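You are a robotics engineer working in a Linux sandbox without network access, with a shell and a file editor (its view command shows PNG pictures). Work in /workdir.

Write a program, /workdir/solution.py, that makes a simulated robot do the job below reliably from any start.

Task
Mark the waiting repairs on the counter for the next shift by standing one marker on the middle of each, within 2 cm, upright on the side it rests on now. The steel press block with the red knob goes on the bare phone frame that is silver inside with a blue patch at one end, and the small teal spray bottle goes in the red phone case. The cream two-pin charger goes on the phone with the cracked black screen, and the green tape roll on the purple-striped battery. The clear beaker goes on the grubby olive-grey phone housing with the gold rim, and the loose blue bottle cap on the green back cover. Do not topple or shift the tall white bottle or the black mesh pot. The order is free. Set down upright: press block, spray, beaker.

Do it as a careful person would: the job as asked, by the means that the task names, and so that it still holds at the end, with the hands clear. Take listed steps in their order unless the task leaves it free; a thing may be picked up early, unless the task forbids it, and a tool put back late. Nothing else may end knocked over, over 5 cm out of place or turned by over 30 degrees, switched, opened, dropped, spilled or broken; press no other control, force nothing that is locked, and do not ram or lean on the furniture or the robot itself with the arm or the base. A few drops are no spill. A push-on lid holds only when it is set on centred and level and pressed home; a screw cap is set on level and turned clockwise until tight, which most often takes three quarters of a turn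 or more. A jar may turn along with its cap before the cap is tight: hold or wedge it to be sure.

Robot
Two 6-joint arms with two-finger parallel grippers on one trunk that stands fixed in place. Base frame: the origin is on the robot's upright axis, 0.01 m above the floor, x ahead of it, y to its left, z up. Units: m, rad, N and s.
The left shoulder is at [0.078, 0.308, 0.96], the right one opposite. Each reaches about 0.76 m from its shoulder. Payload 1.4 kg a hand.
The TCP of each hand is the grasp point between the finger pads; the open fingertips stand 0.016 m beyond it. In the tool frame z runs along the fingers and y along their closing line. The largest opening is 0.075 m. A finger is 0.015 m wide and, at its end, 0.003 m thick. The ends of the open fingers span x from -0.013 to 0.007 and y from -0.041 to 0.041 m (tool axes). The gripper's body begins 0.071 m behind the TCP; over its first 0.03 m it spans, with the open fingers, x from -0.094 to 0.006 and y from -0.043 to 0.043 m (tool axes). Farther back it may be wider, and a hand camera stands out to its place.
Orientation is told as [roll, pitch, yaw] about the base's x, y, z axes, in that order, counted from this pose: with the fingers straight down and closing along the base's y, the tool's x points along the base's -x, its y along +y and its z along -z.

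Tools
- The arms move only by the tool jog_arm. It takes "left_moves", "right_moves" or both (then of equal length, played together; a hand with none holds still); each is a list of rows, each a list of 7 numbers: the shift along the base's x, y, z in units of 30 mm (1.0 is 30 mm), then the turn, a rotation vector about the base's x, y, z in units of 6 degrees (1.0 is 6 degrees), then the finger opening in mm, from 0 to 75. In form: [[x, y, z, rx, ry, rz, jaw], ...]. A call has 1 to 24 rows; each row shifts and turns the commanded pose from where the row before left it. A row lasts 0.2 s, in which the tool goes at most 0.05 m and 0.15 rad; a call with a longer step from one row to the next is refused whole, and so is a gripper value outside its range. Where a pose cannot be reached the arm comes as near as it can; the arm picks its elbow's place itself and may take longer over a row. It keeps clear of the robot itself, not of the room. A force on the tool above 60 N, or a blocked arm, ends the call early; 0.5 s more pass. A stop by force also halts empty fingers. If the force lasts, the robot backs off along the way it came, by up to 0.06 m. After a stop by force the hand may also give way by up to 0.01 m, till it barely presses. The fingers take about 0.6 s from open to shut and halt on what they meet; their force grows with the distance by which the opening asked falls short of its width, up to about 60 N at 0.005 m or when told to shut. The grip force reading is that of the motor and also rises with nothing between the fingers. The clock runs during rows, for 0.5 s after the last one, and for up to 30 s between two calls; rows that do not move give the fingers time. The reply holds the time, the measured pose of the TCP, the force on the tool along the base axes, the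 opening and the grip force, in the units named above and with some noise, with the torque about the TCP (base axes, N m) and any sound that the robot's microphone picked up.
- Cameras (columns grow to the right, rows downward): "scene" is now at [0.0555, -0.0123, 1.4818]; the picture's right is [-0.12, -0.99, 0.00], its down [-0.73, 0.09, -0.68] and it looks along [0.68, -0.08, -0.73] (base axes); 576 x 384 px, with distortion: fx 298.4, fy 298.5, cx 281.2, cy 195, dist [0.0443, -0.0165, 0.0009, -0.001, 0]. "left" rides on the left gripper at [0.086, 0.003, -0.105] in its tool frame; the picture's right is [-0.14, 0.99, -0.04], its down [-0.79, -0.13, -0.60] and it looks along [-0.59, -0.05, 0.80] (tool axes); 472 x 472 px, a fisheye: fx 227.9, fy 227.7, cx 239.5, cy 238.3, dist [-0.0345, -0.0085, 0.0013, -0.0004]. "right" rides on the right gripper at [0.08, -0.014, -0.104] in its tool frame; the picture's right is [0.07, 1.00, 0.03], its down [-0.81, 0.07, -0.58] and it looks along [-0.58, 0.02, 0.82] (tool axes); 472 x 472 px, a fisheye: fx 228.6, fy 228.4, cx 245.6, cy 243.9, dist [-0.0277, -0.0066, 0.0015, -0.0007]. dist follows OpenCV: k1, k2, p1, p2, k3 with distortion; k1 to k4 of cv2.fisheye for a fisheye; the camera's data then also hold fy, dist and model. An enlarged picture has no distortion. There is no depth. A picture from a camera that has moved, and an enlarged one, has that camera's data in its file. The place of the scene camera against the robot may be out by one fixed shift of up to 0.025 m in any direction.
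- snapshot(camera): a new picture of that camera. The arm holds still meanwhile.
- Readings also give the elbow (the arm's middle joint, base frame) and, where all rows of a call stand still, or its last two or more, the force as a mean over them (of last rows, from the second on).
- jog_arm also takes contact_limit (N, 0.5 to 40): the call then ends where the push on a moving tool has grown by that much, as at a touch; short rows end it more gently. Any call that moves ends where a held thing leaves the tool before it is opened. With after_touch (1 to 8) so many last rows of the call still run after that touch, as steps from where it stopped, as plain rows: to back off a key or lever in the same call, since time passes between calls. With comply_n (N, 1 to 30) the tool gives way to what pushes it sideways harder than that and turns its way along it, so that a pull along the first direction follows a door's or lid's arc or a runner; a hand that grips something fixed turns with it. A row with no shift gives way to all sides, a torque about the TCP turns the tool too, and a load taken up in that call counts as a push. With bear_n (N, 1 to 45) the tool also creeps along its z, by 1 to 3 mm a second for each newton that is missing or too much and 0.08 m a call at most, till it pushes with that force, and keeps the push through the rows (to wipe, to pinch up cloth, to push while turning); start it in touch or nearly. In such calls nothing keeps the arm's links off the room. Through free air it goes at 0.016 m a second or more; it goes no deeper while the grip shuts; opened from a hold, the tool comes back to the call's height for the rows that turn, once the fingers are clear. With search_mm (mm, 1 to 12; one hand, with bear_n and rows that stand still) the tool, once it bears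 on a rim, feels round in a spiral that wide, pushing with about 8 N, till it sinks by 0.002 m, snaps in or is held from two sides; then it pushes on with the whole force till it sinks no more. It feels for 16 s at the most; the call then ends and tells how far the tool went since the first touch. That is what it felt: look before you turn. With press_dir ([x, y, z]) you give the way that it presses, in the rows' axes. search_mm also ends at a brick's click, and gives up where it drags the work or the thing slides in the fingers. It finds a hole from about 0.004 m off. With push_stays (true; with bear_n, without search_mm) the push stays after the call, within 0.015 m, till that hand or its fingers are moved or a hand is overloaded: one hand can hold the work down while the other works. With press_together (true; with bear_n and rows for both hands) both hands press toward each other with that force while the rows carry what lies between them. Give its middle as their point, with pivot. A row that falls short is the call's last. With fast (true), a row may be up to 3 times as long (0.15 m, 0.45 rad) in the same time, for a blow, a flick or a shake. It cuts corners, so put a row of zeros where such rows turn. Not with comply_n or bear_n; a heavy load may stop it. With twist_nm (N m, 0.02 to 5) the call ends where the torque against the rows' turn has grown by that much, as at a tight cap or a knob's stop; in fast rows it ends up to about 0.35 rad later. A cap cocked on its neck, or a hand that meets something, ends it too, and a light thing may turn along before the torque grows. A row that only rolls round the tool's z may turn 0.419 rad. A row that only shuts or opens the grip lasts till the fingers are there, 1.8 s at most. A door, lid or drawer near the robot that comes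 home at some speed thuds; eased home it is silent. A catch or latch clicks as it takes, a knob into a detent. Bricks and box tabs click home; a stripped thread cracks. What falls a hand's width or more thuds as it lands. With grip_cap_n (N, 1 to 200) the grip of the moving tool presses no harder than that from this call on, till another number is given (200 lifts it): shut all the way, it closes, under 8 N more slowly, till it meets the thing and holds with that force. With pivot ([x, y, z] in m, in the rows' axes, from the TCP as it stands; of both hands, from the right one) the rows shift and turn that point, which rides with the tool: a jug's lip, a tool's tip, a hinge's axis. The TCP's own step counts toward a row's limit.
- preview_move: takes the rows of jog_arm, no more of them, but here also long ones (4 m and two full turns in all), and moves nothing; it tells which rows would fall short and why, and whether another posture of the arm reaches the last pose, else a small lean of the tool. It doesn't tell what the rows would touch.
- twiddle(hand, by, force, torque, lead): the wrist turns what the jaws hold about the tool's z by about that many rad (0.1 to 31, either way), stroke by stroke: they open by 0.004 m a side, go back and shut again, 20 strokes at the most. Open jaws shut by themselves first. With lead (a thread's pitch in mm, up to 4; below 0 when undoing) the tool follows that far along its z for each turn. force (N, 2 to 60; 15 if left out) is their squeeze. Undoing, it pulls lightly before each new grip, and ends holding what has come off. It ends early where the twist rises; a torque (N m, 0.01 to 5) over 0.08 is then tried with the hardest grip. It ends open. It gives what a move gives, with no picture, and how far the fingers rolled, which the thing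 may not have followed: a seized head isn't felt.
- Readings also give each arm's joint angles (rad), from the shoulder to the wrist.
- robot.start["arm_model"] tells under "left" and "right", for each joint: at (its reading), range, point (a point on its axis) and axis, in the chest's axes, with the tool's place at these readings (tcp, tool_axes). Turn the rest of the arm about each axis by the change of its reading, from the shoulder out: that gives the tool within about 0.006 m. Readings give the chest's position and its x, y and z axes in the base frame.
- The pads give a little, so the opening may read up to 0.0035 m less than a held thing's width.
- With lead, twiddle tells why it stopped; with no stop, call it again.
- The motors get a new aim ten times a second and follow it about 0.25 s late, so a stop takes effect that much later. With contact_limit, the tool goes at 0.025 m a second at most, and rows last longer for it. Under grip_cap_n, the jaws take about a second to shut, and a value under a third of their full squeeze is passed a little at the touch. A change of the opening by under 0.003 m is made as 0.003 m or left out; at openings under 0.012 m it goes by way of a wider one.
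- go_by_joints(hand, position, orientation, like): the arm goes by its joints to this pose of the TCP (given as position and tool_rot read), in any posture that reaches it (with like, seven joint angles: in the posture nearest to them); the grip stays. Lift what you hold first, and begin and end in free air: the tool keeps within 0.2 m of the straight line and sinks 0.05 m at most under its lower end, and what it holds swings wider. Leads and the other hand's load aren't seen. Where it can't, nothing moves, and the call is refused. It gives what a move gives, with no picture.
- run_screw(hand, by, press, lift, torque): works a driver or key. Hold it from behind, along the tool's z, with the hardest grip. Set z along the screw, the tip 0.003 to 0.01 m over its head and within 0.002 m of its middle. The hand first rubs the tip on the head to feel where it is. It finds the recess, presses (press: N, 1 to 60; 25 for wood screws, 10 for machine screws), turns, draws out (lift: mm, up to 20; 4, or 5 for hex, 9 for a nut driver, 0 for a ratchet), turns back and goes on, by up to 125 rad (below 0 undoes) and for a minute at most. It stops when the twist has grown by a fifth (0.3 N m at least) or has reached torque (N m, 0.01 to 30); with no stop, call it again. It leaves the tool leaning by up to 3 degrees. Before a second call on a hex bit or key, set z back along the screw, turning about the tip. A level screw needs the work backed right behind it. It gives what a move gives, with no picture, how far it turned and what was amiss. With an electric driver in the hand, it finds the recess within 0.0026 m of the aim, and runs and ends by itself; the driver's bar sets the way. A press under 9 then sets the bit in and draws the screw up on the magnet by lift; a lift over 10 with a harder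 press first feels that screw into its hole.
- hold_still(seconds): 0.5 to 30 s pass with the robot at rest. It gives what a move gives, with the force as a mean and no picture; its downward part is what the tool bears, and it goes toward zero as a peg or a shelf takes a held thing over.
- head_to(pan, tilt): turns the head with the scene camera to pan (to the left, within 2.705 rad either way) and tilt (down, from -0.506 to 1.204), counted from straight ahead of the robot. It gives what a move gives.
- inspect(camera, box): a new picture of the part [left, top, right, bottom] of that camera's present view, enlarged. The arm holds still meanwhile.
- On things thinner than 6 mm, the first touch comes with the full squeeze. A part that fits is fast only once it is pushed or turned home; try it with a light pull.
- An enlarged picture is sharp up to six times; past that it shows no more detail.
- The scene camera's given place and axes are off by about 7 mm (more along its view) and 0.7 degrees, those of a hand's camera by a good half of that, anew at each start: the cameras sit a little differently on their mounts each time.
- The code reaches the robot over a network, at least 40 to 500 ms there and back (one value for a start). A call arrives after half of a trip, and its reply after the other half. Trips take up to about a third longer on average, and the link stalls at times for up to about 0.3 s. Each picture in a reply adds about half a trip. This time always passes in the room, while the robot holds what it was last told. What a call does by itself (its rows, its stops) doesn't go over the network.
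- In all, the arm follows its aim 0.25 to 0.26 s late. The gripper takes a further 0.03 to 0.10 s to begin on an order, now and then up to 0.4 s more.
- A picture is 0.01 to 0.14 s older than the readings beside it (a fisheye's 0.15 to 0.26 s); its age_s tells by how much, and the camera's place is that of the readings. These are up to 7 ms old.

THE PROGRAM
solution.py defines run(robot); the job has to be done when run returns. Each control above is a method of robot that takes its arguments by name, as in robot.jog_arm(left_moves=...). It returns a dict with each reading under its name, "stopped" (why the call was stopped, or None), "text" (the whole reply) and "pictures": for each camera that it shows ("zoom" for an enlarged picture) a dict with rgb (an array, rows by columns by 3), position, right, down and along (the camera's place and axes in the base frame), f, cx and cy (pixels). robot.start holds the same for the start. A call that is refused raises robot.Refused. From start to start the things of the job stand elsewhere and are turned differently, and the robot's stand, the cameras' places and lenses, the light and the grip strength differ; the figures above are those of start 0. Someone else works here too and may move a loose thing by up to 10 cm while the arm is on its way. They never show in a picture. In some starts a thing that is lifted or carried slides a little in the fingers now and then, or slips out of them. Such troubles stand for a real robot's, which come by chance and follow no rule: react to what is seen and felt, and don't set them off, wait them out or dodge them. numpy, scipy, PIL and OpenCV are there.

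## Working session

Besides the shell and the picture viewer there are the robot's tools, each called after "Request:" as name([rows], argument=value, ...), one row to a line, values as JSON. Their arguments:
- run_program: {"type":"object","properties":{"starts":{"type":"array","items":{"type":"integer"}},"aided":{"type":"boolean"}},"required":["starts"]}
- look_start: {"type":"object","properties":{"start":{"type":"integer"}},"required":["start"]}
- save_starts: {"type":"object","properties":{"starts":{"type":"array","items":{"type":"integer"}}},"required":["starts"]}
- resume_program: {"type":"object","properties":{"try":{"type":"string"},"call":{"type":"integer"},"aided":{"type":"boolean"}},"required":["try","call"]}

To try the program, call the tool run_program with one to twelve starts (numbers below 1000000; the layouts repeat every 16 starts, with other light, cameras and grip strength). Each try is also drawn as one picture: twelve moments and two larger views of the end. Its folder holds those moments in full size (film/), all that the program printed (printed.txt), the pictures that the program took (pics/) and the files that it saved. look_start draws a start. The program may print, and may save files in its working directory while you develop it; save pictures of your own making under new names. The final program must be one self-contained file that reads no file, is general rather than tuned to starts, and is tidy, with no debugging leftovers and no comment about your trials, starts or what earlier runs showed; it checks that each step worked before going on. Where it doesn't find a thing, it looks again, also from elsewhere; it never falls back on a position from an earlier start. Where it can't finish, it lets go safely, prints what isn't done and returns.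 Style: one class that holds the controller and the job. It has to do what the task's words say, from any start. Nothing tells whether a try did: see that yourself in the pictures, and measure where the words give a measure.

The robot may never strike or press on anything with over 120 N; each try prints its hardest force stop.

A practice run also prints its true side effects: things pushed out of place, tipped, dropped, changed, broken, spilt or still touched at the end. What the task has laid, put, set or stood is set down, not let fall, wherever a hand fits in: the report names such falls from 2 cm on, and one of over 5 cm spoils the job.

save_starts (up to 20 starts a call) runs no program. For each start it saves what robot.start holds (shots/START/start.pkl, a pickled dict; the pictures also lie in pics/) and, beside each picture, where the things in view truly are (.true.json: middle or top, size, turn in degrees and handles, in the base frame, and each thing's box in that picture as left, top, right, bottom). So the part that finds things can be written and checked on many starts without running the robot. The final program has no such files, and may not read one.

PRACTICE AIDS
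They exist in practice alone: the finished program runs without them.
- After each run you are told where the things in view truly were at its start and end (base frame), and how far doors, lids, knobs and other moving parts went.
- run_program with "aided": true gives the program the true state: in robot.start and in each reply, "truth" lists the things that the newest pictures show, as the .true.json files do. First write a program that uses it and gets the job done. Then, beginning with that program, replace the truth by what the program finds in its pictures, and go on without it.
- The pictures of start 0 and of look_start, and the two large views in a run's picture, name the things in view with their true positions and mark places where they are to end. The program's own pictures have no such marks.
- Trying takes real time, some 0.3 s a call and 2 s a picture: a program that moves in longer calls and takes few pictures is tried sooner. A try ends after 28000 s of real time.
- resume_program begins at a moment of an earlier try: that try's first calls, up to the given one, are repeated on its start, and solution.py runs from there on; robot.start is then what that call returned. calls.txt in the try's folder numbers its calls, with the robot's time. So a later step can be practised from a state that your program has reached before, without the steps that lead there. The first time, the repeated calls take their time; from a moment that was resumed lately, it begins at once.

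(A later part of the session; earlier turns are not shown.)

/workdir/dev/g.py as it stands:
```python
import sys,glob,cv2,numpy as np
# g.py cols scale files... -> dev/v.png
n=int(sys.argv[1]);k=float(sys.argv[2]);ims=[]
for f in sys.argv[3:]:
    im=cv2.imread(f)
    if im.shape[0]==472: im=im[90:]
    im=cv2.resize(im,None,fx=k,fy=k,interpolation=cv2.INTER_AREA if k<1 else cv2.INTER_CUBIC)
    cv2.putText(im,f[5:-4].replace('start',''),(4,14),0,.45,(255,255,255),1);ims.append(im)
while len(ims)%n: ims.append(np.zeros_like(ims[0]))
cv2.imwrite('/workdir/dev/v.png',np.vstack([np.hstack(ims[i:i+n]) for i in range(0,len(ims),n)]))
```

```bash
cd /workdir && cat src/50_plan.py; cat dev/hooks.py dev/faults.py dev/mk.sh
```

```text
# ---------------------------------------------------------------- planning
# For each marker: the point of the pads that meets it (tool axes), the heights at which it may be
# taken (the first is best), how far the fingers may lean and best do (degrees), its width there,
# the openings to come with, and the squeeze.

TIP_PAD = (-0.001, 0, 0.008)
GRIPS = {
    "cap": Record(pad=TIP_PAD, heights=(0.011, 0.0135), tilts=(-20, 55, 15),
                  width=0.039, openings=(0.06, 0.05), force=12),
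    "tape": Record(pad=TIP_PAD, heights=(0.0135, 0.016, 0.018), tilts=(-20, 58, 20),
                   width=0.062, openings=(OPEN,), force=20),
    "charger": Record(pad=TIP_PAD, heights=(0.0135, 0.018), tilts=(-30, 55, 15),
                      width=0.03, openings=(0.052, 0.042), force=25),
    "block": Record(pad=(-0.005, 0, 0.001), heights=(0.0375,), tilts=(-20, 62, 25),
                    width=0.032, openings=(0.056,), force=45),
    "spray": Record(pad=(-0.008, 0, -0.002), heights=(0.068, 0.078), tilts=(20, 78, 50),
                    width=0.038, openings=(0.064, 0.052), force=22),
    "beaker": Record(pad=(-0.004, 0, 0.002), heights=(0.079,), tilts=(0, 36, 22),
                     width=0.005, openings=(0.032,), force=22),
}
BEAKER_WALL = 0.031
CLEAR_HEIGHT = 0.185
IMPOSSIBLE = 100.0


def middle_of(thing):
    """The middle of a thing's foot; a charger's pins count for half."""
    return placed(thing, np.array([0.004 if thing.name == "charger" else 0, 0, 0]))


def held_as(thing, pos, rot):
    """The thing in the axes of a tool at this pose."""
    return changed(thing, pos=(thing.pos - pos) @ rot, rot=rot.T @ thing.rot)


def carried(load, pos, rot):
    """A held thing on the map."""
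    return changed(load, pos=pos + rot @ load.pos, rot=rot @ load.rot)


def load_points(load):
    corners = np.vstack([corners for corners, _ in MODELS[load.name].parts])
    corners = corners[::max(1, len(corners) // 60) | 1]
    return placed(load, np.vstack([corners, corners[::2] * [1, 1, 0.5]]))


def crowding(world, points, room, ignore=(), lenient=()):
    """The cost of how near rows of point sets come to the counter and the things on it."""
    def lack(gaps, wanted):
        short = (np.maximum(wanted - gaps, 0) / wanted).max(-1)
        return 4 * short ** 2 + IMPOSSIBLE * np.maximum(short - 1, 0)

    cost = lack(points[..., 2] - world.level, room)
    some = points[:, ::3]
    over, under = (sample(world.clutter.mask, project(world.clutter, p))
                   for p in (some, some * [1, 1, 0] + world.level * UP))
    cost = cost + 2 * np.minimum(over, under).max(-1)
    x, y, z = np.moveaxis(points, -1, 0).astype(np.float32, order="C")
    for thing in world.things.values():
        corners = np.vstack(solids_of([thing]))
        margin = 0.02 if thing.name in FLATS else 0.05
        low, high = (corners.min(0) - margin).tolist(), (corners.max(0) + margin).tolist()
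        near = (z < high[2]) & (x > low[0]) & (x < high[0]) & (y > low[1]) & (y < high[1])
        if thing.name in ignore or not near.any():
            continue
        gaps = np.ones(near.shape)
        gaps[near] = gap_to(thing, points[near])
        if thing.name in lenient:
            cost = cost + lack(gaps, np.minimum(room, 0.005))
        elif thing.name in FLATS:
            cost = cost + lack(gaps - max(0, MODELS[thing.name].seat - 0.01), room)
        else:
            cost = cost + lack(gaps, room + 0.004) + np.exp(-np.maximum(gaps.min(-1), 0) / 0.015)
    return cost


def pose_cost(world, arm, pos, rot, opening, taking=None, ignore=()):
    """For rows of tool poses: the cost of crowding, how far the arm falls short, and its joints."""
    joints = joints_for(arm, pos, rot)
    got_pos, got_rot = on_map(arm, joints)
    short = np.linalg.norm(got_pos - pos, axis=1) + 0.1 * np.linalg.norm(got_rot - rot, axis=(1, 2))
    local, room = hand_points(arm, opening)
    points = got_pos[:, None] + local @ got_rot.transpose(0, 2, 1)
    wrist = got_pos - got_rot @ (TCP_FROM_WRIST + WRIST_LINK * UP)
    forearm = wrist[:, None] + np.linspace(0, 0.4, 9)[:, None] * (shoulder(arm.hand) - wrist)[:, None] - 0.035 * UP
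    cost = crowding(world, np.concatenate([points, forearm], 1), np.r_[room, np.full(9, 0.012)], ignore, (taking,))
    return cost, short, joints


def stand_cost(world, arm, pos, rot, opening, taking=None, ignore=()):
    """The cost of working at rows of tool poses and of coming straight down to them."""
    cost = np.full(len(pos), np.inf)
    joints = joints_for(arm, pos, rot)
    got_pos, got_rot = on_map(arm, joints)
    able = (np.linalg.norm(got_pos - pos, axis=1) < 0.0005) & (np.linalg.norm(got_rot - rot, axis=(1, 2)) < 0.01)
    if able.any():
        slack = np.minimum(joints - JOINT_LOW, JOINT_HIGH - joints)[able]
        ease = (ramp(slack, 0.3, 0) ** 2).sum(1) + 0.25 * joints[able, 4] ** 2 + 0.1 * joints[able, 5] ** 2
        column = [pose_cost(world, arm, pos[able] + rise * UP, rot[able], opening, taking, ignore)
                  for rise in (0, 0.025, 0.05, 0.09, 0.14)]
        cost[able] = ease + np.max([c for c, _, _ in column], 0) + 100 * column[2][1]
    return cost


def grasp_choices(world, arm, thing):
    """The best grasp for each way of holding a marker, cheapest first."""
    grip = GRIPS[thing.name]
    yaw = np.arctan2(thing.rot[1, 0], thing.rot[0, 0])
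    headings = yaw + np.array([0, np.pi]) if thing.name == "charger" else np.radians(np.arange(-180, 180, 6))
    low, high, best = grip.tilts
    tilts = np.r_[np.arange(low, 36, 6), np.arange(36, high + 1, 2)]
    ways = grid(tilts, grip.heights, (BEAKER_WALL, -BEAKER_WALL) if thing.name == "beaker" else (0,))
    tilt, height, aside = np.repeat(ways, len(headings), 0).T
    heading = np.tile(headings, len(ways))
    rot = leaning(heading, np.radians(tilt))
    pos = thing.pos + thing.scale * (height[:, None] * UP + aside[:, None] * rot[:, :, 1]) - rot @ grip.pad
    liking = ((tilt - best) / 35) ** 2 + 150 * (height - grip.heights[0])
    if thing.name == "beaker":
        liking += IMPOSSIBLE * (np.sign(aside) * np.sin(yaw - heading) > 0.45)
    costs = np.array([liking + 0.8 * rank + stand_cost(world, arm, pos, rot, opening, thing.name,
                                                       ("beaker",) if thing.name == "beaker" else ())
                      for rank, opening in enumerate(grip.openings)])
    picks = costs.min(0).reshape(len(ways), -1).argmin(1) + len(headings) * np.arange(len(ways))
    grasps = [Record(pos=pos[i], rot=rot[i], opening=grip.openings[costs[:, i].argmin()], cost=costs[:, i].min())
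              for i in picks]
    return sorted((g for g in grasps if g.cost < IMPOSSIBLE), key=lambda g: g.cost)


def seat_of(target):
    return target.pos + MODELS[target.name].seat * UP


def best_setting(world, arm, load, spot, opening, near=None):
    """The cheapest tool pose that stands a held marker upright on a spot, or a little short of it."""
    spins = np.radians(np.arange(0, 360, 6))
    if near is not None:
        now = near @ load.rot
        spins = spins + np.arctan2(now[1, 0] - now[0, 1], now[0, 0] + now[1, 1])
    spin, short, high = grid(spins, (0, 0.005, 0.01), (0, 0.007)).T
    rot = yawed(spin) @ load.rot.T
    inward = unit((shoulder(arm.hand) - spot) * [1, 1, 0])
    pos = spot + short[:, None] * inward + high[:, None] * UP - rot @ middle_of(load)
    cost = stand_cost(world, arm, pos, rot, opening, ignore=(load.name,)) + 4e4 * short ** 2 + 800 * high
    if near is not None:
        cost += np.linalg.norm(rot - near, axis=(1, 2))
    best = cost.argmin()
    return Record(pos=pos[best], rot=rot[best], cost=cost[best])


def best_route(world, arm, load, start, end):
    """The cheapest way to carry a marker from one tool pose to a little above another."""
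    share = np.linspace(0, 1, 15)
    spin = turn_vector(end[1] @ start[1].T)
    spins = [spin] if abs(spin[2]) < 1.5 else [spin, spin - 2 * np.pi * unit(spin)]
    across = unit(np.cross(end[0] - start[0], UP))
    cargo = load_points(load)
    hang = -(cargo @ end[1].T)[:, 2].min()
    room = 0.014 + np.ptp(on_map(arm, np.array([arm.joints, arm.joints + arm.sag]))[0][:, 2])
    best = Record(cost=np.inf)
    for height in (0.026, 0.034, 0.045, 0.07, 0.115, 0.16):
        for bow, spin in ((b, s) for b in (0, 0.03, -0.03, 0.06, -0.06, 0.1, -0.1) for s in spins):
            effort = 25 * height + 6 * abs(bow)
            if effort >= best.cost:
                continue
            pos = start[0] + np.outer(share, end[0] - start[0]) + np.outer(bow * np.sin(np.pi * share), across)
            pos[:, 2] = world.level + height + hang
            rot = turn(np.outer(share, spin)) @ start[1]
            cost, short, joints = pose_cost(world, arm, pos, rot, GRIPS[load.name].width, ignore=(load.name,))
            pos, rot = on_map(arm, joints)
            cost += crowding(world, pos[:, None] + cargo @ rot.transpose(0, 2, 1), room, (load.name,))
            total = (effort + cost[1:].max() + cost.mean() + 60 * short.max()
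                     + IMPOSSIBLE * (np.abs(np.diff(joints, axis=0)).max() > 0.7))
            if total < best.cost:
                best = Record(cost=total, pos=pos, rot=rot)
    return best


def best_plan(world, arms, name):
    """The cheapest arm and grasp that bring a marker to its repair, or None."""
    thing, spot = world.things[name], seat_of(world.things[JOBS[name]])
    plans = []
    for arm in arms:
        for grasp in grasp_choices(world, arm, thing):
            if plans and grasp.cost > min(p.cost for p in plans) + 1:
                break
            load = held_as(thing, grasp.pos, grasp.rot)
            setting = best_setting(world, arm, load, spot, grasp.opening)
            if setting.cost < IMPOSSIBLE:
                plans.append(Record(name=name, arm=arm, grasp=grasp, load=load, setting=setting,
                                    cost=grasp.cost + setting.cost))
    plans = sorted(plans, key=lambda p: p.cost)[:4]
    for plan in plans:
        plan.cost += best_route(world, plan.arm, plan.load, (plan.grasp.pos, plan.grasp.rot),
                                (plan.setting.pos, plan.setting.rot)).cost
    return min((p for p in plans if p.cost < IMPOSSIBLE), key=lambda p: p.cost, default=None)


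def way_up(world, arm, pos, rot, opening, name):
    """Tool places, a centimetre apart, on the freest way from a marker up to where the hand travels."""
    lowest = (hand_points(arm, opening)[0] @ rot.T)[:, 2].min()
    rises = np.arange(0, max(0.005, world.level + CLEAR_HEIGHT - pos[2] - lowest), 0.01)
    back = unit(np.cross(UP, rot[:, 1]))
    ways = []
    for slope in (0, 0.3, 0.6, 1.0):
        way = pos + np.outer(rises, UP) + np.outer(slope * np.maximum(rises - 0.035, 0), back)
        cost, short, _ = pose_cost(world, arm, way, np.tile(rot, (len(way), 1, 1)), opening, name,
                                   ("beaker",) if name == "beaker" else ())
        ways.append((cost.mean() + 30 * short.mean() + 0.4 * slope, way))
    return min(ways, key=lambda pair: pair[0])[1]


# ======================= DEV HOOKS =======================
import pickle as _pk, time as _tm, traceback as _tb, os as _os
np.set_printoptions(precision=1, suppress=True, linewidth=250)
_D = Record(calls=[], log=None, n=0, truth={}, me=None, out='.', depth=0)
_NAMES={'display press block':'block','blue phone frame':'frame','water bottle cap':'cap','phone back cover':'cover','insulating tape':'tape','purple-striped phone battery':'battery','phone charger':'charger','cracked phone':'phone','screen cleaner spray':'spray','phone case':'case','lab beaker':'beaker','old phone housing':'housing','distilled water bottle':'bottle','pen pot':'pot','flat display box':'box'}
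def _L(*a):
    print(f'[{len(_D.calls)}]', *a, file=_D.log); _D.log.flush()
def _draw(view, things, tag, crop=None):
    im = (view.rgb * (0.55 + 0.45 * view.shown[..., None])).astype(np.uint8)
    things = list(things)
    for t in things:
        for s in outline(view, t, things):
            for u, v in project(view, s.points):
                cv2.circle(im, (int(round(u)), int(round(v))), 0, (0, 255, 255), -1)
    im = im[350:1000, 100:1400] if view.fisheye is None else im[::-1, ::-1]
    cv2.imwrite(f'{_D.out}/o{len(_D.calls):03d}_{tag}.png', im[..., ::-1])
class _Tap:
    def __init__(s, robot): s._r = robot; s.start = robot.start; s.Refused = robot.Refused
    def __getattr__(s, name):
        def call(**kw):
            try: r = getattr(s._r, name)(**kw)
            except s.Refused as e:
                _D.calls.append(1); _pk.dump((name, kw, str(e)), _D.rec); _L('REFUSED', name, e); raise
            _D.calls.append(1); _pk.dump((name, kw, dict(r)), _D.rec); _D.rec.flush()
            if 't' in r: _D.last = r
            for t in r.get('truth') or []:
                if t['name'] in _NAMES and 'yaw' in t and t['centre'][2] > 0.77 - 9 * (_NAMES[t['name']] in JOBS) and not (t['name'] == 'phone back cover' and t.get('tilt', 0) > 90): _D.truth[_NAMES[t['name']]] = t
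            if r.get('stopped'): _L('STOPPED', r['stopped'])
            extra = [l for l in r.get('text', '').split('\n') if l and not l.startswith(('t:', 'left_', 'right_', 'chest', 'head', 'left joints', 'right joints'))]
            if extra and name in ('jog_arm', 'go_by_joints'): _L('   TEXT', ' | '.join(extra)[:300])
            return r
        return call
def _st(arm):
    p, R = pose_of(arm); w = _D.me.world
    lag = forward(arm.hand, np.reshape(arm.aim, (1, 6)))[0][0] - forward(arm.hand, arm.joints[None])[0][0]
    s = f"{arm.hand[0]} at{(p - w.level * UP) * 1e3} lag{lag * 1e3} w{arm.width * 1e3:.1f} g{_D.last[arm.hand + '_grip_force']} F{np.array(_D.last[arm.hand + '_wrist_force'])} el{arm.joints[2]:.2f}"
    if arm.load:
        t = carried(arm.load, p, R); s += f" foot{(t.pos[2] - w.level) * 1e3:.1f} tilt{np.degrees(np.arccos(min(1, t.rot[2, 2]))):.1f}"
    return s
def _wrap(obj, name, after=None, before=None):
    space = obj if isinstance(obj, dict) else None
    f = space[name] if space else getattr(obj, name)
    def g(*a, **k):
        if before: before(*a, **k)
        r = f(*a, **k)
        if after: after(r, *a, **k)
        return r
    if space: space[name] = g
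    else: setattr(obj, name, g)
def _a_register(r, view, things, pivot, freedom, focus=None, *a, **k):
    v, sup = r; R = v.axes.T @ view.axes
    _L('  reg', focus, 'd', (v.pos + R @ (pivot - view.pos) - pivot) * 1e3, np.degrees(turn_vector(R)), 'sd', freedom[:3] * 1e3, ' '.join(f'{k[:3]}{x * 100:.0f}' for k, x in sorted(sup.items())))
    _draw(v, things, 'reg_' + str(focus))
def _a_refine(r, view, thing, *a, **k):
    if view.fisheye is not None: _L('  refine', thing.name, (r.pos - thing.pos) * 1e3, f'sup{r.support:.2f} sc{r.score:.2f}')
def _a_align(r, view, stretches, *a, **k):
    me = _D.me
    if stretches and any(view.pos is arm.lens for arm in me.arms):
        _L('  inhand', r[0][:3] * 1e3, np.degrees(r[0][3:6]), r[1])
def _a_load(r, me, arm, view):
    _draw(changed(view, shown=view.shown * 0 + 1), [arm.load], 'load'); t = _D.truth.get(arm.load.name)
    _L('  load', _st(arm), '' if t is None else f"TRUE foot {(t['foot_top_z'][0] - _D.truth['case']['foot_top_z'][0]) * 1e3:.0f} tilt {t.get('tilt')}")
def _a_head(r, *a, **k): _D.head = r
def _a_survey(r, me, *a, **k):
    T = me.world.things
    _L('SURVEY', f'cpu{_tm.process_time():.0f} mem{__import__("resource").getrusage(0).ru_maxrss >> 10} level {me.world.level:.4f}', 'missing', me.world.unseen, ' '.join(f"{n[:3]}{getattr(t, 'score', 0) * 100:.0f}/{getattr(t, 'support', 0) * 100:.0f}" for n, t in T.items()))
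    _L('   miss', ' '.join(f'{n[:3]}{me.miss(n) * 1e3:.0f}' for n in JOBS), 'TRUE' if _D.truth else '', ' '.join(f"{n[:3]}{np.hypot(*np.subtract(_D.truth[n]['centre'], _D.truth[j]['centre'])[:2]) * 1e3:.0f}" for n, j in JOBS.items() if n in _D.truth and j in _D.truth))
    _draw(_D.head, T.values(), 'survey')
def _a_plan(p, world, arms, name, *a, **k):
    hd = lambda R: np.degrees(np.arctan2(-R[0, 1], R[1, 1]))
    _L(' plan', name, None if p is None else f"{p.arm.hand} tilt{np.degrees(np.arcsin(-p.grasp.rot[2, 0])):.0f} h{hd(p.grasp.rot):.0f}>{hd(p.setting.rot):.0f} at{(p.grasp.pos - world.level * UP) * 1e3} open{p.grasp.opening} cost {p.grasp.cost:.1f},{p.setting.cost:.1f},{p.cost:.1f} err{np.degrees(p.arm.error[:6])}{p.arm.error[6:] * 1e3}")
_G = globals()
_wrap(_G, 'register', _a_register); _wrap(_G, 'refine', _a_refine); _wrap(_G, 'align', _a_align); _wrap(_G, 'best_plan', _a_plan)
_wrap(RepairMarker, 'follow', lambda r, me, arm, *a, **k: _L('    ', _st(arm)))
_wrap(RepairMarker, 'check_load', _a_load); _wrap(RepairMarker, 'head_view', _a_head); _wrap(RepairMarker, 'survey', _a_survey)
_wrap(RepairMarker, 'note', None, lambda me, *a: setattr(_D, 'me', me))
for _n in [n for n in vars(RepairMarker) if n not in ('__init__', 'note', 'follow', 'move', 'miss', 'hand_view', 'head_view', 'check_load', 'survey', 'look', 'swing_to', 'aim_for', 'park', 'check', 'worked', 'confirm', 'track', 'set_jaw', 'find_unseen', 'unload', 'next_plan', 'bring') and callable(vars(RepairMarker)[n])]:
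    _wrap(RepairMarker, _n, None, lambda me, *a, _n=_n, **k: _L(_n.upper() if _n in ('pick', 'deliver', 'withdraw') else '  ' + _n, *[x for x in a if isinstance(x, (str, float, int))]))
for _n in ('look', 'survey'):
    _wrap(RepairMarker, _n, None, lambda me, *a, _n=_n, **k: _pk.dump(('state', _n, (len(_D.calls), {k: v for k, v in vars(me).items() if k != 'robot'}, a, k)), _D.rec))
_wrap(RepairMarker, 'follow', lambda r, me, arm, *a, **k: _pk.dump(('lag', arm.hand, (arm.aim, arm.joints, arm.load and arm.load.name)), _D.rec))
_run = run
_print = print
def print(*a, **k):
    if 'file' not in k: _L('PRINT', *a)
    _print(*a, **k)
def run(robot, out='.'):
    _D.out = out; _D.log = open(out + '/log.txt', 'w'); _D.rec = open(out + '/rec.pkl' if out == '.' else _os.devnull, 'wb'); _D.calls.clear(); _D.last = robot.start
    _pk.dump(dict(robot.start), _D.rec)
    try: _run(_Tap(robot))
    except Exception:
        _L(_tb.format_exc()); raise
_wrap(_G, 'slide_of', lambda r, *a, **k: r and _L('  SLIDE', round(r * 1e3, 1)))

# ---- dev only: injected faults
_F = Record(seen={}, n=0)
def _b_deliver(me, arm, target=None, spot=None):
    _F.n = 0; _F.target = target
    if target: _F.seen[target] = _F.seen.get(target, 0) + 1
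def _a_carry(r, me, arm, spot):
    _F.n += 1
    if r is not None or not _F.target: return
    k = _F.seen[_F.target]
    if k == 1 and _F.n == 2:
        _L('PRINT FAULT drop')
        me.robot.jog_arm(**{arm.hand + '_moves': [[0] * 6 + [min(75, arm.width * 1000 + 12)]] * 3})
        me.check(arm, me.robot.jog_arm(**{arm.hand + '_moves': [[0] * 7] * 4}))
    if k == 2 and _F.n == 1 or k == 1 and _F.n == 3:
        a = np.random.default_rng(len(_D.calls)).uniform(0, 6.28); d = 0.06 * np.array([np.cos(a), np.sin(a), 0])
        _L('PRINT FAULT shift', d * 1e3)
        t = me.world.things[_F.target]; me.world.things[_F.target] = changed(t, pos=t.pos + d)
_wrap(RepairMarker, 'deliver', None, _b_deliver); _wrap(RepairMarker, 'carry', _a_carry)
#!/bin/sh
# mk.sh [d]: writes solution.py (with dev hooks if d)
cd /workdir && cat src/[0-9]*.py > dev/sol.py && cat dev/sol.py dev/hooks.py > dev/sold.py
if [ "$1" = d ]; then cp dev/sold.py solution.py; else cp dev/sol.py solution.py; fi
python -c "import ast;ast.parse(open('/workdir/solution.py').read())"
```

```bash
cd /workdir && ls runs | tail -8; cat dev/sum.py; ls runs/016_start64 | head -20; grep -n "PRINT\|SLIDE\|STOPPED\|TEXT\|^\[[0-9]*\] PICK\|miss " runs/016_start64/log.txt | cut -c1-200
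```

```text
015_start39
015_start40
015_start49
015_start52
016_start64
016_start67
016_start71
016_start74
import re,glob,sys,numpy as np
for f in sorted(x for a in sys.argv[1:] for x in glob.glob(f'/workdir/runs/{a}*/log.txt')):
    L=open(f).read().split('\n');print('==',f.split('/')[3],[l for l in L if ' miss ' in l][-1].split('miss')[1],'picks',sum('PICK' in l for l in L))
    nm='';low={};tf=[]
    for l in L:
        m=re.match(r'\[(\d+)\] PICK (\w+)',l)
        if m: nm=m[2]+m[1]
        if re.search('PRINT|STOPPED|TEXT|REFUSED|Error|SLIDE',l) and 'All six' not in l: print('   ',nm,l[:230])
        m=re.search(r'lag\[(.*?)\]',l)
        if m: low[nm]=min(low.get(nm,0),float(m[1].split()[2]))
        m=re.match(r'\[(\d+)\].* foot(\S+) tilt(\S+) TRUE foot (\S+) tilt (\S+)',l)
        if m and (abs(float(m[2])-float(m[4]))>7 or float(m[4])<12 or float(m[5])>7): print('   ',nm,f'[{m[1]}] foot {m[2]}/{m[4]} tilt {m[3]}/{m[5]}')
    x={k:v for k,v in low.items() if v<-19}
    if x: print('    pressed',x)
calls.txt
film
film.png
log.txt
o015_survey.png
o018_reg_None.png
o020_reg_beaker.png
o022_reg_beaker.png
o025_reg_beaker.png
o032_load.png
o032_reg_housing.png
o036_load.png
o036_reg_housing.png
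o038_load.png
o038_reg_housing.png
o040_load.png
o040_reg_housing.png
o062_reg_None.png
o066_reg_None.png
o070_reg_None.png
10:[15]    miss bea163 tap185 cap90 spr206 cha240 blo90 TRUE bea158 tap183 cap88 spr207 cha242 blo95
12:[15] PICK beaker
45:[33] PRINT FAULT drop
50:[37] PRINT FAULT shift [-17.2 -57.5   0. ]
79:[61]    TEXT heard: thud, thud
121:[83]    miss beainf tap185 cap90 spr206 cha240 blo95 TRUE bea35 tap183 cap88 spr207 cha242 blo95
123:[83] PICK tape
161:[107] PRINT FAULT drop
162:[109] PRINT tape: it slipped out of the fingers
211:[143]    miss beainf tap124 cap90 spr206 cha240 blo95 TRUE bea35 tap123 cap88 spr207 cha242 blo95
213:[143] PICK tape
245:[161] PRINT FAULT shift [-58.8  11.8   0. ]
322:[212]    miss beainf tap2 cap90 spr206 cha240 blo95 TRUE bea35 tap2 cap88 spr207 cha242 blo95
324:[212] PICK cap
352:[229] PRINT FAULT drop
353:[231] PRINT cap: it slipped out of the fingers
398:[265]    miss beainf tap2 cap21 spr206 cha240 blo95 TRUE bea35 tap2 cap20 spr207 cha242 blo95
400:[265] PICK cap
425:[282] PRINT FAULT shift [-42.6 -42.2   0. ]
493:[327]    miss beainf tap2 cap3 spr206 cha240 blo95 TRUE bea35 tap2 cap2 spr207 cha242 blo95
495:[327] PICK spray
528:[350] PRINT FAULT drop
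534:[354] PRINT FAULT shift [-43.9 -40.9   0. ]
575:[361] PRINT spray: there is no free way to its place
579:[363]   SLIDE 19.5
586:[365]   SLIDE 21.0
681:[418]    miss beainf tap2 cap3 spr322 cha209 blo95 TRUE bea35 tap2 cap2 spr324 cha211 blo95
683:[418] PICK spray
711:[438] PRINT FAULT shift [ 37.8 -46.6   0. ]
714:[439] PRINT spray: its repair is not where it was
776:[482]    miss beainf tap2 cap3 spr318 cha210 blo95 TRUE bea35 tap2 cap2 spr320 cha211 blo95
778:[482] PICK spray
829:[512] PRINT spray: the hand camera's picture does not fit the map
916:[568]    miss beainf tap2 cap3 spr313 cha209 blo95 TRUE bea35 tap2 cap2 spr314 cha211 blo95
918:[568] PICK spray
971:[600] PRINT spray: the hand camera's picture does not fit the map
1072:[665]    miss beainf tap2 cap3 spr298 cha209 blo95 TRUE bea35 tap2 cap2 spr300 cha211 blo95
1074:[665] PICK spray
1182:[735]    miss beainf tap2 cap3 spr2 cha209 blo95 TRUE bea35 tap2 cap2 spr1 cha211 blo95
1184:[735] PICK charger
1213:[751] PRINT FAULT drop
1214:[753] PRINT charger: it slipped out of the fingers
1263:[787]    miss beainf tap2 cap3 spr2 cha163 blo95 TRUE bea35 tap2 cap2 spr1 cha172 blo95
1265:[787] PICK charger
1298:[804] PRINT FAULT shift [ 33.3 -49.9   0. ]
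1306:[806] STOPPED stopped in row 6 (right hand): the held thing left the tool; the commanded pose is now the measured one
1307:[806]    TEXT stopped in row 6 (right hand): the held thing left the tool; the commanded pose is now the measured one
1308:[806] PRINT charger: it slipped out of the fingers
1357:[840]    miss beainf tap2 cap3 spr2 cha177 blo95 TRUE bea35 tap2 cap2 spr1 cha179 blo95
1359:[840] PICK charger
1476:[907]    miss beainf tap2 cap3 spr2 cha2 blo95 TRUE bea35 tap2 cap2 spr1 cha6 blo95
1478:[907] PICK block
1509:[928] PRINT FAULT drop
1510:[930] PRINT block: it slipped out of the fingers
1559:[964]    miss beainf tap2 cap3 spr2 cha2 blo24 TRUE bea35 tap2 cap2 spr1 cha6 blo22
1561:[964] PICK block
1588:[983] PRINT FAULT shift [-59.7  -6.3   0. ]
1592:[984] PRINT block: its repair is not where it was
1655:[1028]    miss beainf tap2 cap3 spr2 cha2 blo14 TRUE bea35 tap2 cap2 spr1 cha6 blo19
1657:[1028] PICK block
1745:[1089]    miss beainf tap2 cap3 spr2 cha2 blo3 TRUE bea35 tap2 cap2 spr1 cha6 blo5
1746:[1089] PRINT Not done: beaker on the housing
```

```bash
cd /workdir && sed -n 12,82p runs/016_start64/log.txt | cut -c1-190
```

```text
[15] PICK beaker
[15]   look_out -0.4946929727378059
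[17]      l at[349.4 142.7 285.5] lag[1.1 0.6 4.8] w75.0 g0.1 F[ 1.2 -0.9 -0.7] el1.46
[18]   reg None d [-18.1   4.6  -9.3] [1.9 2.3 0.9] sd [16.2 15.6 17.9] bat100 bea49 blo88 bot72 box79 cap100 cas100 cha75 cov88 fra100 hou93 pho100 pot96 spr91 tap82
[18]  plan beaker left tilt24 h-24>6 at[467.7 114.7  79.1] open0.032 cost 0.0,0.0,1.1 err[-0.1  0.2  0.9  1.8  0.9 -0.7][-10.4  -1.6  -1.9]
[19]      l at[463.6 116.1 200.4] lag[ 4.1 -1.3 -1.2] w75.0 g0.1 F[-4.8  1.4 -1.9] el1.20
[20]   reg beaker d [ 2.2 -4.2 -1.2] [ 0.2  0.4 -0.3] sd [6.1 8.  9. ] bat100 bea59 blo68 bot63 box97 cap100 cas100 cha67 cov89 fra100 hou99 pho99 pot88 spr100 tap76
[20]  plan beaker left tilt24 h-24>6 at[467.7 114.7  79.1] open0.032 cost 0.0,0.0,1.1 err[-0.5  0.1  0.7  2.4  0.9 -0.8][-5.3 -3.5 -4.1]
[21]      l at[469.1 113.6 139.1] lag[-1.3  1.2  0. ] w31.6 g0.1 F[ 3.3 -2.2  0.4] el1.44
[22]   reg beaker d [-0.5  0.6 -2.2] [-0.   0.1  0. ] sd [4.7 5.4 6.1] bat100 bea54 blo38 box96 cap82 cas91 cha64 cov88 fra99 hou99 pho88 pot91 spr98 tap74
[23]      l at[467.5 114.6 130.6] lag[ 0.3  0.1 -1.5] w31.6 g0.0 F[ 1.6 -1.7  1.1] el1.46
[23]   settle 0.003
[24]      l at[469.2 113.9  85.1] lag[-1.3  0.8 -6.2] w31.6 g0.1 F[-0.4 -0.5  1.7] el1.58
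[25]   reg beaker d [ 1.4 -0.8 -0.6] [-0.2 -0.5 -0.1] sd [4.2 4.6 5. ] bat100 bea63 blo27 box93 cap78 cas68 cha70 cov77 fra97 hou97 pho83 pot98 spr96
[25]   refine block [-2.8 -5.2  0. ] sup0.58 sc0.36
[25]   refine block [-13.1   4.8   0. ] sup0.48 sc0.36
[25]   refine block [  7.1 -18.    0. ] sup0.64 sc0.46
[25]   refine block [-8.5  6.   0. ] sup0.58 sc0.42
[25]   settle
[26]      l at[467.8 114.3  78.6] lag[-1.4  1.3 -4. ] w31.6 g0.0 F[-1.2  0.6  0.4] el1.59
[27]      l at[466.9 114.7  77.5] lag[-0.6  1.  -2.9] w6.1 g24.5 F[-0.7  0.7  1.4] el1.59
[27] DELIVER housing
[27]   carry
[28]      l at[462.3 116.7  88.9] lag[ 4.3 -1.9 15.1] w6.1 g24.4 F[ 0.9 -0.5 -2.8] el1.54 foot11.2 tilt1.9
[28]   settle 0.005
[29]      l at[466.5 114.6 113.3] lag[ 4.  -1.4 14.3] w6.1 g24.9 F[ 1.1  0.1 -2.1] el1.50 foot35.7 tilt0.2
[30]      l at[468.6 114.3 112.4] lag[ 2.7 -1.2  8.2] w6.1 g25.0 F[ 1.3 -1.5 -1.5] el1.51 foot34.9 tilt0.5
[31]      l at[466.8 115.1 106.4] lag[ 2.9 -1.7  7.9] w6.1 g24.7 F[ 3.6 -2.6  0.7] el1.53 foot28.9 tilt0.4
[32]   load l at[466.8 115.1 106.4] lag[ 2.9 -1.7  7.9] w6.1 g24.7 F[ 3.6 -2.6  0.7] el1.53 foot28.9 tilt0.4 TRUE foot 28 tilt 4
[32]   reg housing d [-1.1  1.1 -0.8] [0.2 0.2 0.3] sd [2.8 3.1 3.5] bat100 blo18 box96 cap80 cha91 cov86 fra99 hou94 pho100 pot88 spr97 tap100
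[32]   refine block [-2.9 -4.7  0. ] sup0.75 sc0.03
[32]   carry
[33]      l at[453.4 185.9 101.2] lag[ 2.1 -1.4  8.2] w6.1 g24.0 F[ 5.1 -1.1 -0.4] el1.72 foot23.5 tilt0.8
[33] PRINT FAULT drop
[36]   load l at[452.8 186.5 101.2] lag[ 2.7 -1.9  8.2] w6.1 g33.4 F[ 3.8 -1.4  0. ] el1.72 foot23.5 tilt0.6 TRUE foot 23 tilt 3
[36]   reg housing d [ 0.4 -0.  -0.5] [-0.4 -0.1 -0.2] sd [4.4 4.6 5.1] bat100 bot76 box90 cap80 cas100 cov100 fra100 hou94 pho100 pot73 spr97 tap92
[36]   carry
[37]      l at[439.3 250.1 102.9] lag[4.8 0.8 6.3] w6.1 g33.1 F[ 4.2 -0.3 -0.4] el1.83 foot25.1 tilt0.9
[37] PRINT FAULT shift [-17.2 -57.5   0. ]
[38]   load l at[439.3 250.1 102.9] lag[4.8 0.8 6.3] w6.1 g33.1 F[ 4.2 -0.3 -0.4] el1.83 foot25.1 tilt0.9 TRUE foot 25 tilt 3
[38]   reg housing d [0.5 2.1 1.9] [ 0.  -0.3 -0.4] sd [3.8 3.8 4.2] bat93 blo60 bot60 box96 cas100 fra100 hou25 pho100 pot56 spr96
[38]   refine housing [ 3.6 11.9  0. ] sup0.27 sc0.09
[38]   refine housing [-6.   5.2  0. ] sup0.82 sc0.72
[38]   refine housing [-2.  -2.5  0. ] sup0.16 sc0.66
[38]   refine housing [ -2.2 -12.8   0. ] sup0.60 sc0.46
[38]   carry
[39]      l at[439.1 278.  101.9] lag[3.2 2.4 7.1] w6.1 g33.0 F[ 3.8 -0.8 -1.9] el1.86 foot24.3 tilt0.6
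[40]   load l at[439.1 278.  101.9] lag[3.2 2.4 7.1] w6.1 g33.0 F[ 3.8 -0.8 -1.9] el1.86 foot24.3 tilt0.6 TRUE foot 22 tilt 4
[40]   reg housing d [ 2.5  3.2 -2.7] [-0.6  0.  -0.4] sd [2.5 2.6 2.8] bat93 blo70 bot37 cas100 fra100 hou96 pho100 pot50
[40]   carry
[41]      l at[440.1 280.5  91.2] lag[ 3.  -0.1  3.7] w6.1 g32.8 F[ 2.5  0.5 -1.3] el1.89 foot13.7 tilt0.2
[41]   settle 0.003
[41]   set_down 0.860234551331712
[42]      l at[440.8 280.4  89.9] lag[ 2.3 -0.1  2. ] w6.1 g32.9 F[2.  0.2 0.1] el1.90 foot12.5 tilt0.3
[43]      l at[440.1 279.7  87.9] lag[3.1 0.7 1. ] w6.1 g32.6 F[1.9 0.1 0.8] el1.91 foot10.5 tilt0.3
[44]      l at[441.8 280.5  87. ] lag[ 1.5 -0.1 -1.2] w6.0 g32.3 F[ 0.  -1.   1.4] el1.91 foot9.6 tilt0.7
[45]      l at[441.6 280.4  83.8] lag[ 1.7 -0.  -0.9] w6.0 g32.3 F[ 0.5 -0.3  0.8] el1.92 foot6.4 tilt0.6
[46]      l at[441.4 280.5  81.3] lag[ 2.  -0.1 -1.5] w6.0 g32.6 F[-0.1  0.1  0.9] el1.92 foot3.9 tilt0.6
[47]      l at[443.5 280.3  80. ] lag[-0.1  0.1 -3.3] w6.0 g32.8 F[ 1.  -0.6  1. ] el1.93 foot2.7 tilt1.1
[48]      l at[446.6 280.1  80.1] lag[-3.1  0.2 -6.5] w6.0 g32.6 F[-0.9 -0.7  1.5] el1.93 foot3.0 tilt1.8
[49]      l at[446.6 280.1  80.1] lag[0. 0. 0.] w6.0 g32.2 F[-0.9  1.2 -0.1] el1.93 foot3.0 tilt1.8
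[49]   let_go
[50]      l at[447.6 280.4  80.4] lag[-0.9 -0.3 -0.3] w31.9 g0.0 F[-1.7  1.4  0.7] el1.93
[50] WITHDRAW beaker
[51]      l at[445.2 279.9 188.9] lag[ 2.   0.6 11.7] w31.9 g0.0 F[ 0.2  0.3 -3.1] el1.58
[52]      l at[311.4 285.9 214.1] lag[-1.8 -0.6  6.6] w31.9 g0.1 F[ 2.5 -0.7 -0.6] el1.57
[59]   look_out -0.3
[61]    TEXT heard: thud, thud
[61]      l at[362.4 206.7 272.4] lag[ 0.8 -1.   4.3] w75.0 g0.2 F[ 1.4 -0.4  1. ] el1.46
[62]   reg None d [-7.6  0.1 -0.8] [0.9 1.3 0.8] sd [16.3 15.5 17.8] bat100 bea7 blo90 box76 cap100 cas100 cha73 cov88 fra100 hou93 pho100 pot90 spr98 tap82
[62]   refine beaker [-3.3 -0.8  0. ] sup0.12 sc0.08
```

```bash
cd /workdir && sed -n 495,590p runs/016_start64/log.txt | cut -c1-190
```

```text
[327] PICK spray
[327]   look_out 0.6984984118635776
[329]      r at[292.3 -98.1 276.5] lag[ 0.5 -0.4  5.4] w75.0 g0.1 F[ 0.8  0.3 -0.9] el1.46
[330]   reg None d [-0.7 -0.3 -1.3] [-0.1  0.5 -0.5] sd [16.  15.8 17.9] bat100 bea2 blo91 bot71 box96 cap100 cas98 cha80 cov100 fra100 hou89 pho99 pot81 spr100 tap100
[330]  plan spray right tilt50 h42>24 at[426.1   7.2  62.6] open0.064 cost 0.0,0.0,0.8 err[-0.2  0.3  0.1  0.4  0.1  1. ][-18.9  -9.9  -6. ]
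[331]      r at[425.6   6.7 198.6] lag[ 0.5  0.6 -6. ] w75.0 g0.1 F[0.  1.3 3.3] el1.71
[332]   reg spray d [ 2.5  3.1 -4. ] [-0.7  0.   0. ] sd [10.8 11.7 16. ] bea0 blo76 bot53 cas94 fra97 hou93 pho100 pot69 spr97
[332]  plan spray right tilt50 h36>18 at[425.8   7.5  62.6] open0.064 cost 0.0,0.0,0.8 err[ 0.   0.8 -0.4  0.8 -0.3  0.7][-16.9  -7.3  -7.9]
[333]      r at[425.9   6.  181.5] lag[-0.   1.6  1.2] w63.0 g0.1 F[0.7 0.3 0.7] el1.75
[334]   reg spray d [ 0.9 -1.8  0. ] [-0.1 -0.  -0.1] sd [3.  3.3 4.5] bat96 bea0 blo76 bot51 box95 cas81 fra100 hou94 pho100 pot74 spr97 tap100
[335]      r at[427.3   6.1 178.5] lag[-1.4  1.5 -5.9] w63.0 g0.1 F[-0.3 -0.5  1.8] el1.77
[335]   settle 0.003
[336]      r at[425.6   7.9 174.4] lag[-1.2  1.  -5.9] w63.0 g0.1 F[-0.7  0.1  1.5] el1.78
[337]      r at[426.5   8.7  69. ] lag[-0.6 -1.1 -6.4] w63.0 g0.0 F[0.5 0.2 2.2] el2.00
[338]   reg spray d [-1.2 -0.4 -2. ] [ 0.3 -0.5  0.2] sd [7.3 7.7 9.5] bat78 bea0 blo91 bot21 box48 cas84 fra100 hou94 pho99 pot75 spr59 tap96
[338]   settle
[339]      r at[424.    6.8  61.4] lag[ 1.2 -0.4 -3.8] w63.0 g0.1 F[-3.4 -1.6  0.6] el2.00
[340]      r at[425.7   6.9  61.7] lag[ 1.3  0.2 -2.2] w63.0 g0.0 F[-3.1 -2.2  0.4] el1.99
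[341]      r at[426.9   7.5  62.1] lag[ 0.1 -0.4 -2.6] w37.4 g18.2 F[-3.  -2.5  0.4] el1.98
[341] DELIVER case
[341]   carry
[342]      r at[420.    2.3  72.5] lag[ 6.6  5.  15.7] w37.0 g17.6 F[ 0.2  0.  -2. ] el1.96 foot10.4 tilt2.3
[342]   settle 0.005
[343]      r at[428.1   8.4  99.1] lag[ 4.8  3.5 14.4] w36.6 g17.6 F[ 1.4  2.1 -2.4] el1.92 foot37.0 tilt0.1
[344]      r at[428.8   8.3  98.7] lag[3.2 2.9 7. ] w36.6 g17.7 F[ 1.7  0.1 -0.5] el1.93 foot36.6 tilt0.5
[345]      r at[428.1   9.1  96.5] lag[2.2 1.4 1.7] w36.6 g17.8 F[1.5 1.1 0.7] el1.94 foot34.5 tilt1.0
[346]      r at[428.2   9.2  96.7] lag[ 0.9 -0.2 -4.4] w36.6 g18.1 F[-1.7 -0.9  2.8] el1.94 foot34.7 tilt1.0
[347]      r at[429.6   9.8  96.7] lag[ -1.8  -2.5 -10.5] w36.6 g17.8 F[-0.3 -1.3  2.4] el1.94 foot34.7 tilt1.3
[348]      r at[430.1  10.2  95.8] lag[ -5.1  -5.3 -15.6] w36.6 g17.6 F[-2.8 -2.6  3.1] el1.94 foot33.8 tilt1.3
[349]   load r at[430.1  10.2  95.8] lag[ -5.1  -5.3 -15.6] w36.6 g17.6 F[-2.8 -2.6  3.1] el1.94 foot33.8 tilt1.3 TRUE foot 0 tilt 2
[349]   reg case d [-2.5  0.2 -0.3] [ 0.3 -0.6 -0.2] sd [3.2 3.4 4.3] bat100 bea39 blo91 bot27 box42 cas93 fra100 hou97 pho85 pot71 tap100
[349]   carry
[350]      r at[474.4 -15.   98.1] lag[ 7.7 -1.   4.7] w36.6 g17.9 F[-3.6 -2.3 -2.1] el1.81 foot36.1 tilt1.2
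[350] PRINT FAULT drop
[353]   load r at[471.  -14.5  95.8] lag[11.  -1.5  7. ] w36.4 g17.9 F[-0.8 -1.4 -0.4] el1.81 foot33.7 tilt0.9 TRUE foot 0 tilt 1
[353]   reg case d [-2.3  1.7  0.4] [ 0.1 -0.6 -0.3] sd [3.7 4.2 5.3] bat100 bea31 blo94 bot21 box89 cas96 fra100 hou92 pho17 pot73 tap89
[353]   refine phone [ 0.5 -7.5  0. ] sup0.92 sc0.88
[353]   carry
[354]      r at[525.9 -41.9  99.4] lag[ 5.5 -1.6  3.6] w36.4 g18.1 F[-6.1 -2.8 -2.4] el1.62 foot37.4 tilt0.9
[354] PRINT FAULT shift [-43.9 -40.9   0. ]
[355]   load r at[525.9 -41.9  99.4] lag[ 5.5 -1.6  3.6] w36.4 g18.1 F[-6.1 -2.8 -2.4] el1.62 foot37.4 tilt0.9 TRUE foot 3 tilt 1
[355]   reg case d [ 1.7 -0.2  0.4] [0.2 0.3 0. ] sd [4.2 5.4 6.6] bat100 bea0 blo90 bot28 box74 cas3 fra100 hou100 pho3 pot63 tap100
[355]   refine phone [9.9 4.8 0. ] sup0.16 sc0.21
[355]   refine phone [4.8 5.2 0. ] sup0.82 sc0.74
[355]   refine phone [8.9 5.  0. ] sup0.53 sc0.51
[355]   refine phone [-0.3 -3.6  0. ] sup0.12 sc0.43
[355]   refine case [5.5 4.3 0. ] sup0.09 sc0.26
[355]   refine case [-3.7 -0.6  0. ] sup0.91 sc0.79
[355]   refine case [ -4.3 -13.4   0. ] sup0.71 sc0.68
[355]   refine case [ 5.5 -3.6  0. ] sup0.59 sc0.57
[355]   carry
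[356]      r at[581.2 -68.8  98.4] lag[ 7.  -4.3  4.8] w36.4 g18.0 F[-5.9 -1.4 -0.6] el1.38 foot36.4 tilt1.3
[357]   load r at[581.2 -68.8  98.4] lag[ 7.  -4.3  4.8] w36.4 g18.0 F[-5.9 -1.4 -0.6] el1.38 foot36.4 tilt1.3 TRUE foot 2 tilt 2
[357]   reg case d [-0.3  0.   0.8] [0.2 0.5 0.3] sd [4.3 6.2 7.4] bat100 blo96 bot35 box28 cas3 fra92 pho14 pot65 tap100
[357]   refine phone [3.  0.6 0. ] sup0.32 sc0.47
[357]   refine phone [-2.7  1.6  0. ] sup0.33 sc0.73
[357]   refine phone [-0.3  2.6  0. ] sup0.22 sc0.58
[357]   refine phone [2.6 1.3 0. ] sup0.25 sc0.55
[357]   refine case [22.  -5.9  0. ] sup0.73 sc0.84
[357]   refine case [-1.6 -6.4  0. ] sup0.85 sc0.84
[357]   refine case [-9.9  1.5  0. ] sup0.27 sc0.54
[357]   refine case [-3.6 -1.5  0. ] sup0.57 sc0.60
[357]   carry
[358]      r at[625.4 -91.4  96.7] lag[ 7.9 -0.5  6.9] w36.4 g18.3 F[-7.6 -2.8 -2.3] el1.12 foot34.6 tilt1.0
[359]   load r at[625.4 -91.4  96.7] lag[ 7.9 -0.5  6.9] w36.4 g18.3 F[-7.6 -2.8 -2.3] el1.12 foot34.6 tilt1.0 TRUE foot 0 tilt 2
[359]   reg case d [ 0.1 -0.5  0.9] [0.1 0.4 0.3] sd [4.3 6.7 8. ] bat100 blo100 bot36 box50 cas1 fra96 pho23 pot89 tap100
[359]   refine phone [3.9 5.1 0. ] sup0.52 sc0.17
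[359]   refine case [  0.7 -12.9   0. ] sup0.11 sc0.38
[359]   refine case [-0.5  0.4  0. ] sup0.85 sc0.85
[359]   refine case [12.1  1.3  0. ] sup0.22 sc0.59
[359]   refine case [-0.1  2.   0. ] sup0.32 sc0.48
[359]   carry
[360]      r at[ 671.7 -104.4   96.6] lag[ 7.6 -1.8  7.2] w36.4 g17.9 F[-8.7 -1.2 -1.2] el0.52 foot34.5 tilt0.9
[361]   load r at[ 671.7 -104.4   96.6] lag[ 7.6 -1.8  7.2] w36.4 g17.9 F[-8.7 -1.2 -1.2] el0.52 foot34.5 tilt0.9 TRUE foot 0 tilt 1
[361]   reg case d [ 1.1 -2.9 -0.5] [ 0.6  0.4 -0.2] sd [ 8.1 14.2 16.6] bat100 blo100 bot7 cas2 fra100 pot94
[361]   refine case [-0.1 -6.1  0. ] sup0.02 sc0.35
[361]   refine case [2.5 1.8 0. ] sup0.80 sc0.82
[361]   refine case [-3.  -7.6  0. ] sup0.44 sc0.68
[361]   refine case [-1.1 -5.9  0. ] sup0.09 sc0.61
[361]   carry
[361] PRINT spray: there is no free way to its place
[361] DELIVER
[361]   carry
[362]      r at[628.2 -82.8  97.6] lag[-5.4  0.8 -2.3] w36.4 g17.8 F[6.9 2.4 0.1] el1.10 foot35.6 tilt1.0
[363]   SLIDE 19.5
[363]   load r at[628.2 -82.8  97.6] lag[-5.4  0.8 -2.3] w36.4 g17.8 F[6.9 2.4 0.1] el1.10 foot16.1 tilt1.0 TRUE foot 0 tilt 1
[363]   reg None d [ 0.2 -2.5 -0.5] [-0.5 -0.6 -0.7] sd [ 7.9 11.7 14.1] bat100 bea0 blo91 bot12 cas69 fra93 hou17 pho15 pot64
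[363]   refine phone [ 2.6 -0.4  0. ] sup0.48 sc0.11
[363]   refine case [ 3.4 -1.3  0. ] sup1.00 sc0.91
[363]   carry
[364]      r at[571.2 -60.2  98.6] lag[ 2.   2.4 16.2] w36.4 g17.8 F[ 5.2  2.2 -2.1] el1.39 foot17.0 tilt0.5
[365]   SLIDE 21.0
[365]   load r at[571.2 -60.2  98.6] lag[ 2.   2.4 16.2] w36.4 g17.8 F[ 5.2  2.2 -2.1] el1.39 foot-4.0 tilt0.5 TRUE foot 2 tilt 1
[365]   reg None d [-0.3  3.5 -0.2] [-0.3 -0.4 -0.4] sd [5.1 6.8 8.3] bat96 bea0 blo87 bot12 box0 cas67 fra91 hou89 pho23 pot45 tap100
[365]   refine phone [0.8 2.  0. ] sup0.40 sc0.57
[365]   refine phone [-3.   0.5  0. ] sup0.46 sc0.67
```

```bash
cd /workdir/runs/016_start64 && ls o3[3-6]* o5[0-9]*load* o6[89]*load* | tr '\n' ' '; python ../../dev/g.py 4 0.9 o338_reg_spray.png o349_load.png o353_load.png o363_load.png $(ls o6[89]*load* | head -2) o040_load.png o036_load.png
```

```text
o330_reg_None.png o332_reg_spray.png o334_reg_spray.png o338_reg_spray.png o349_load.png o349_reg_case.png o353_load.png o353_reg_case.png o355_load.png o355_reg_case.png o357_load.png o357_reg_case.png o359_load.png o359_reg_case.png o361_load.png o361_reg_case.png o363_load.png o363_reg_None.png o365_load.png o365_reg_None.png o500_load.png o502_load.png o504_load.png o506_load.png o508_load.png o510_load.png o512_load.png o514_load.png o516_load.png o519_load.png o521_load.png o523_load.png o525_load.png o588_load.png o590_load.png o592_load.png o594_load.png o596_load.png o598_load.png o684_load.png o686_load.png o688_load.png o690_load.png o692_load.png o694_load.png 
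```

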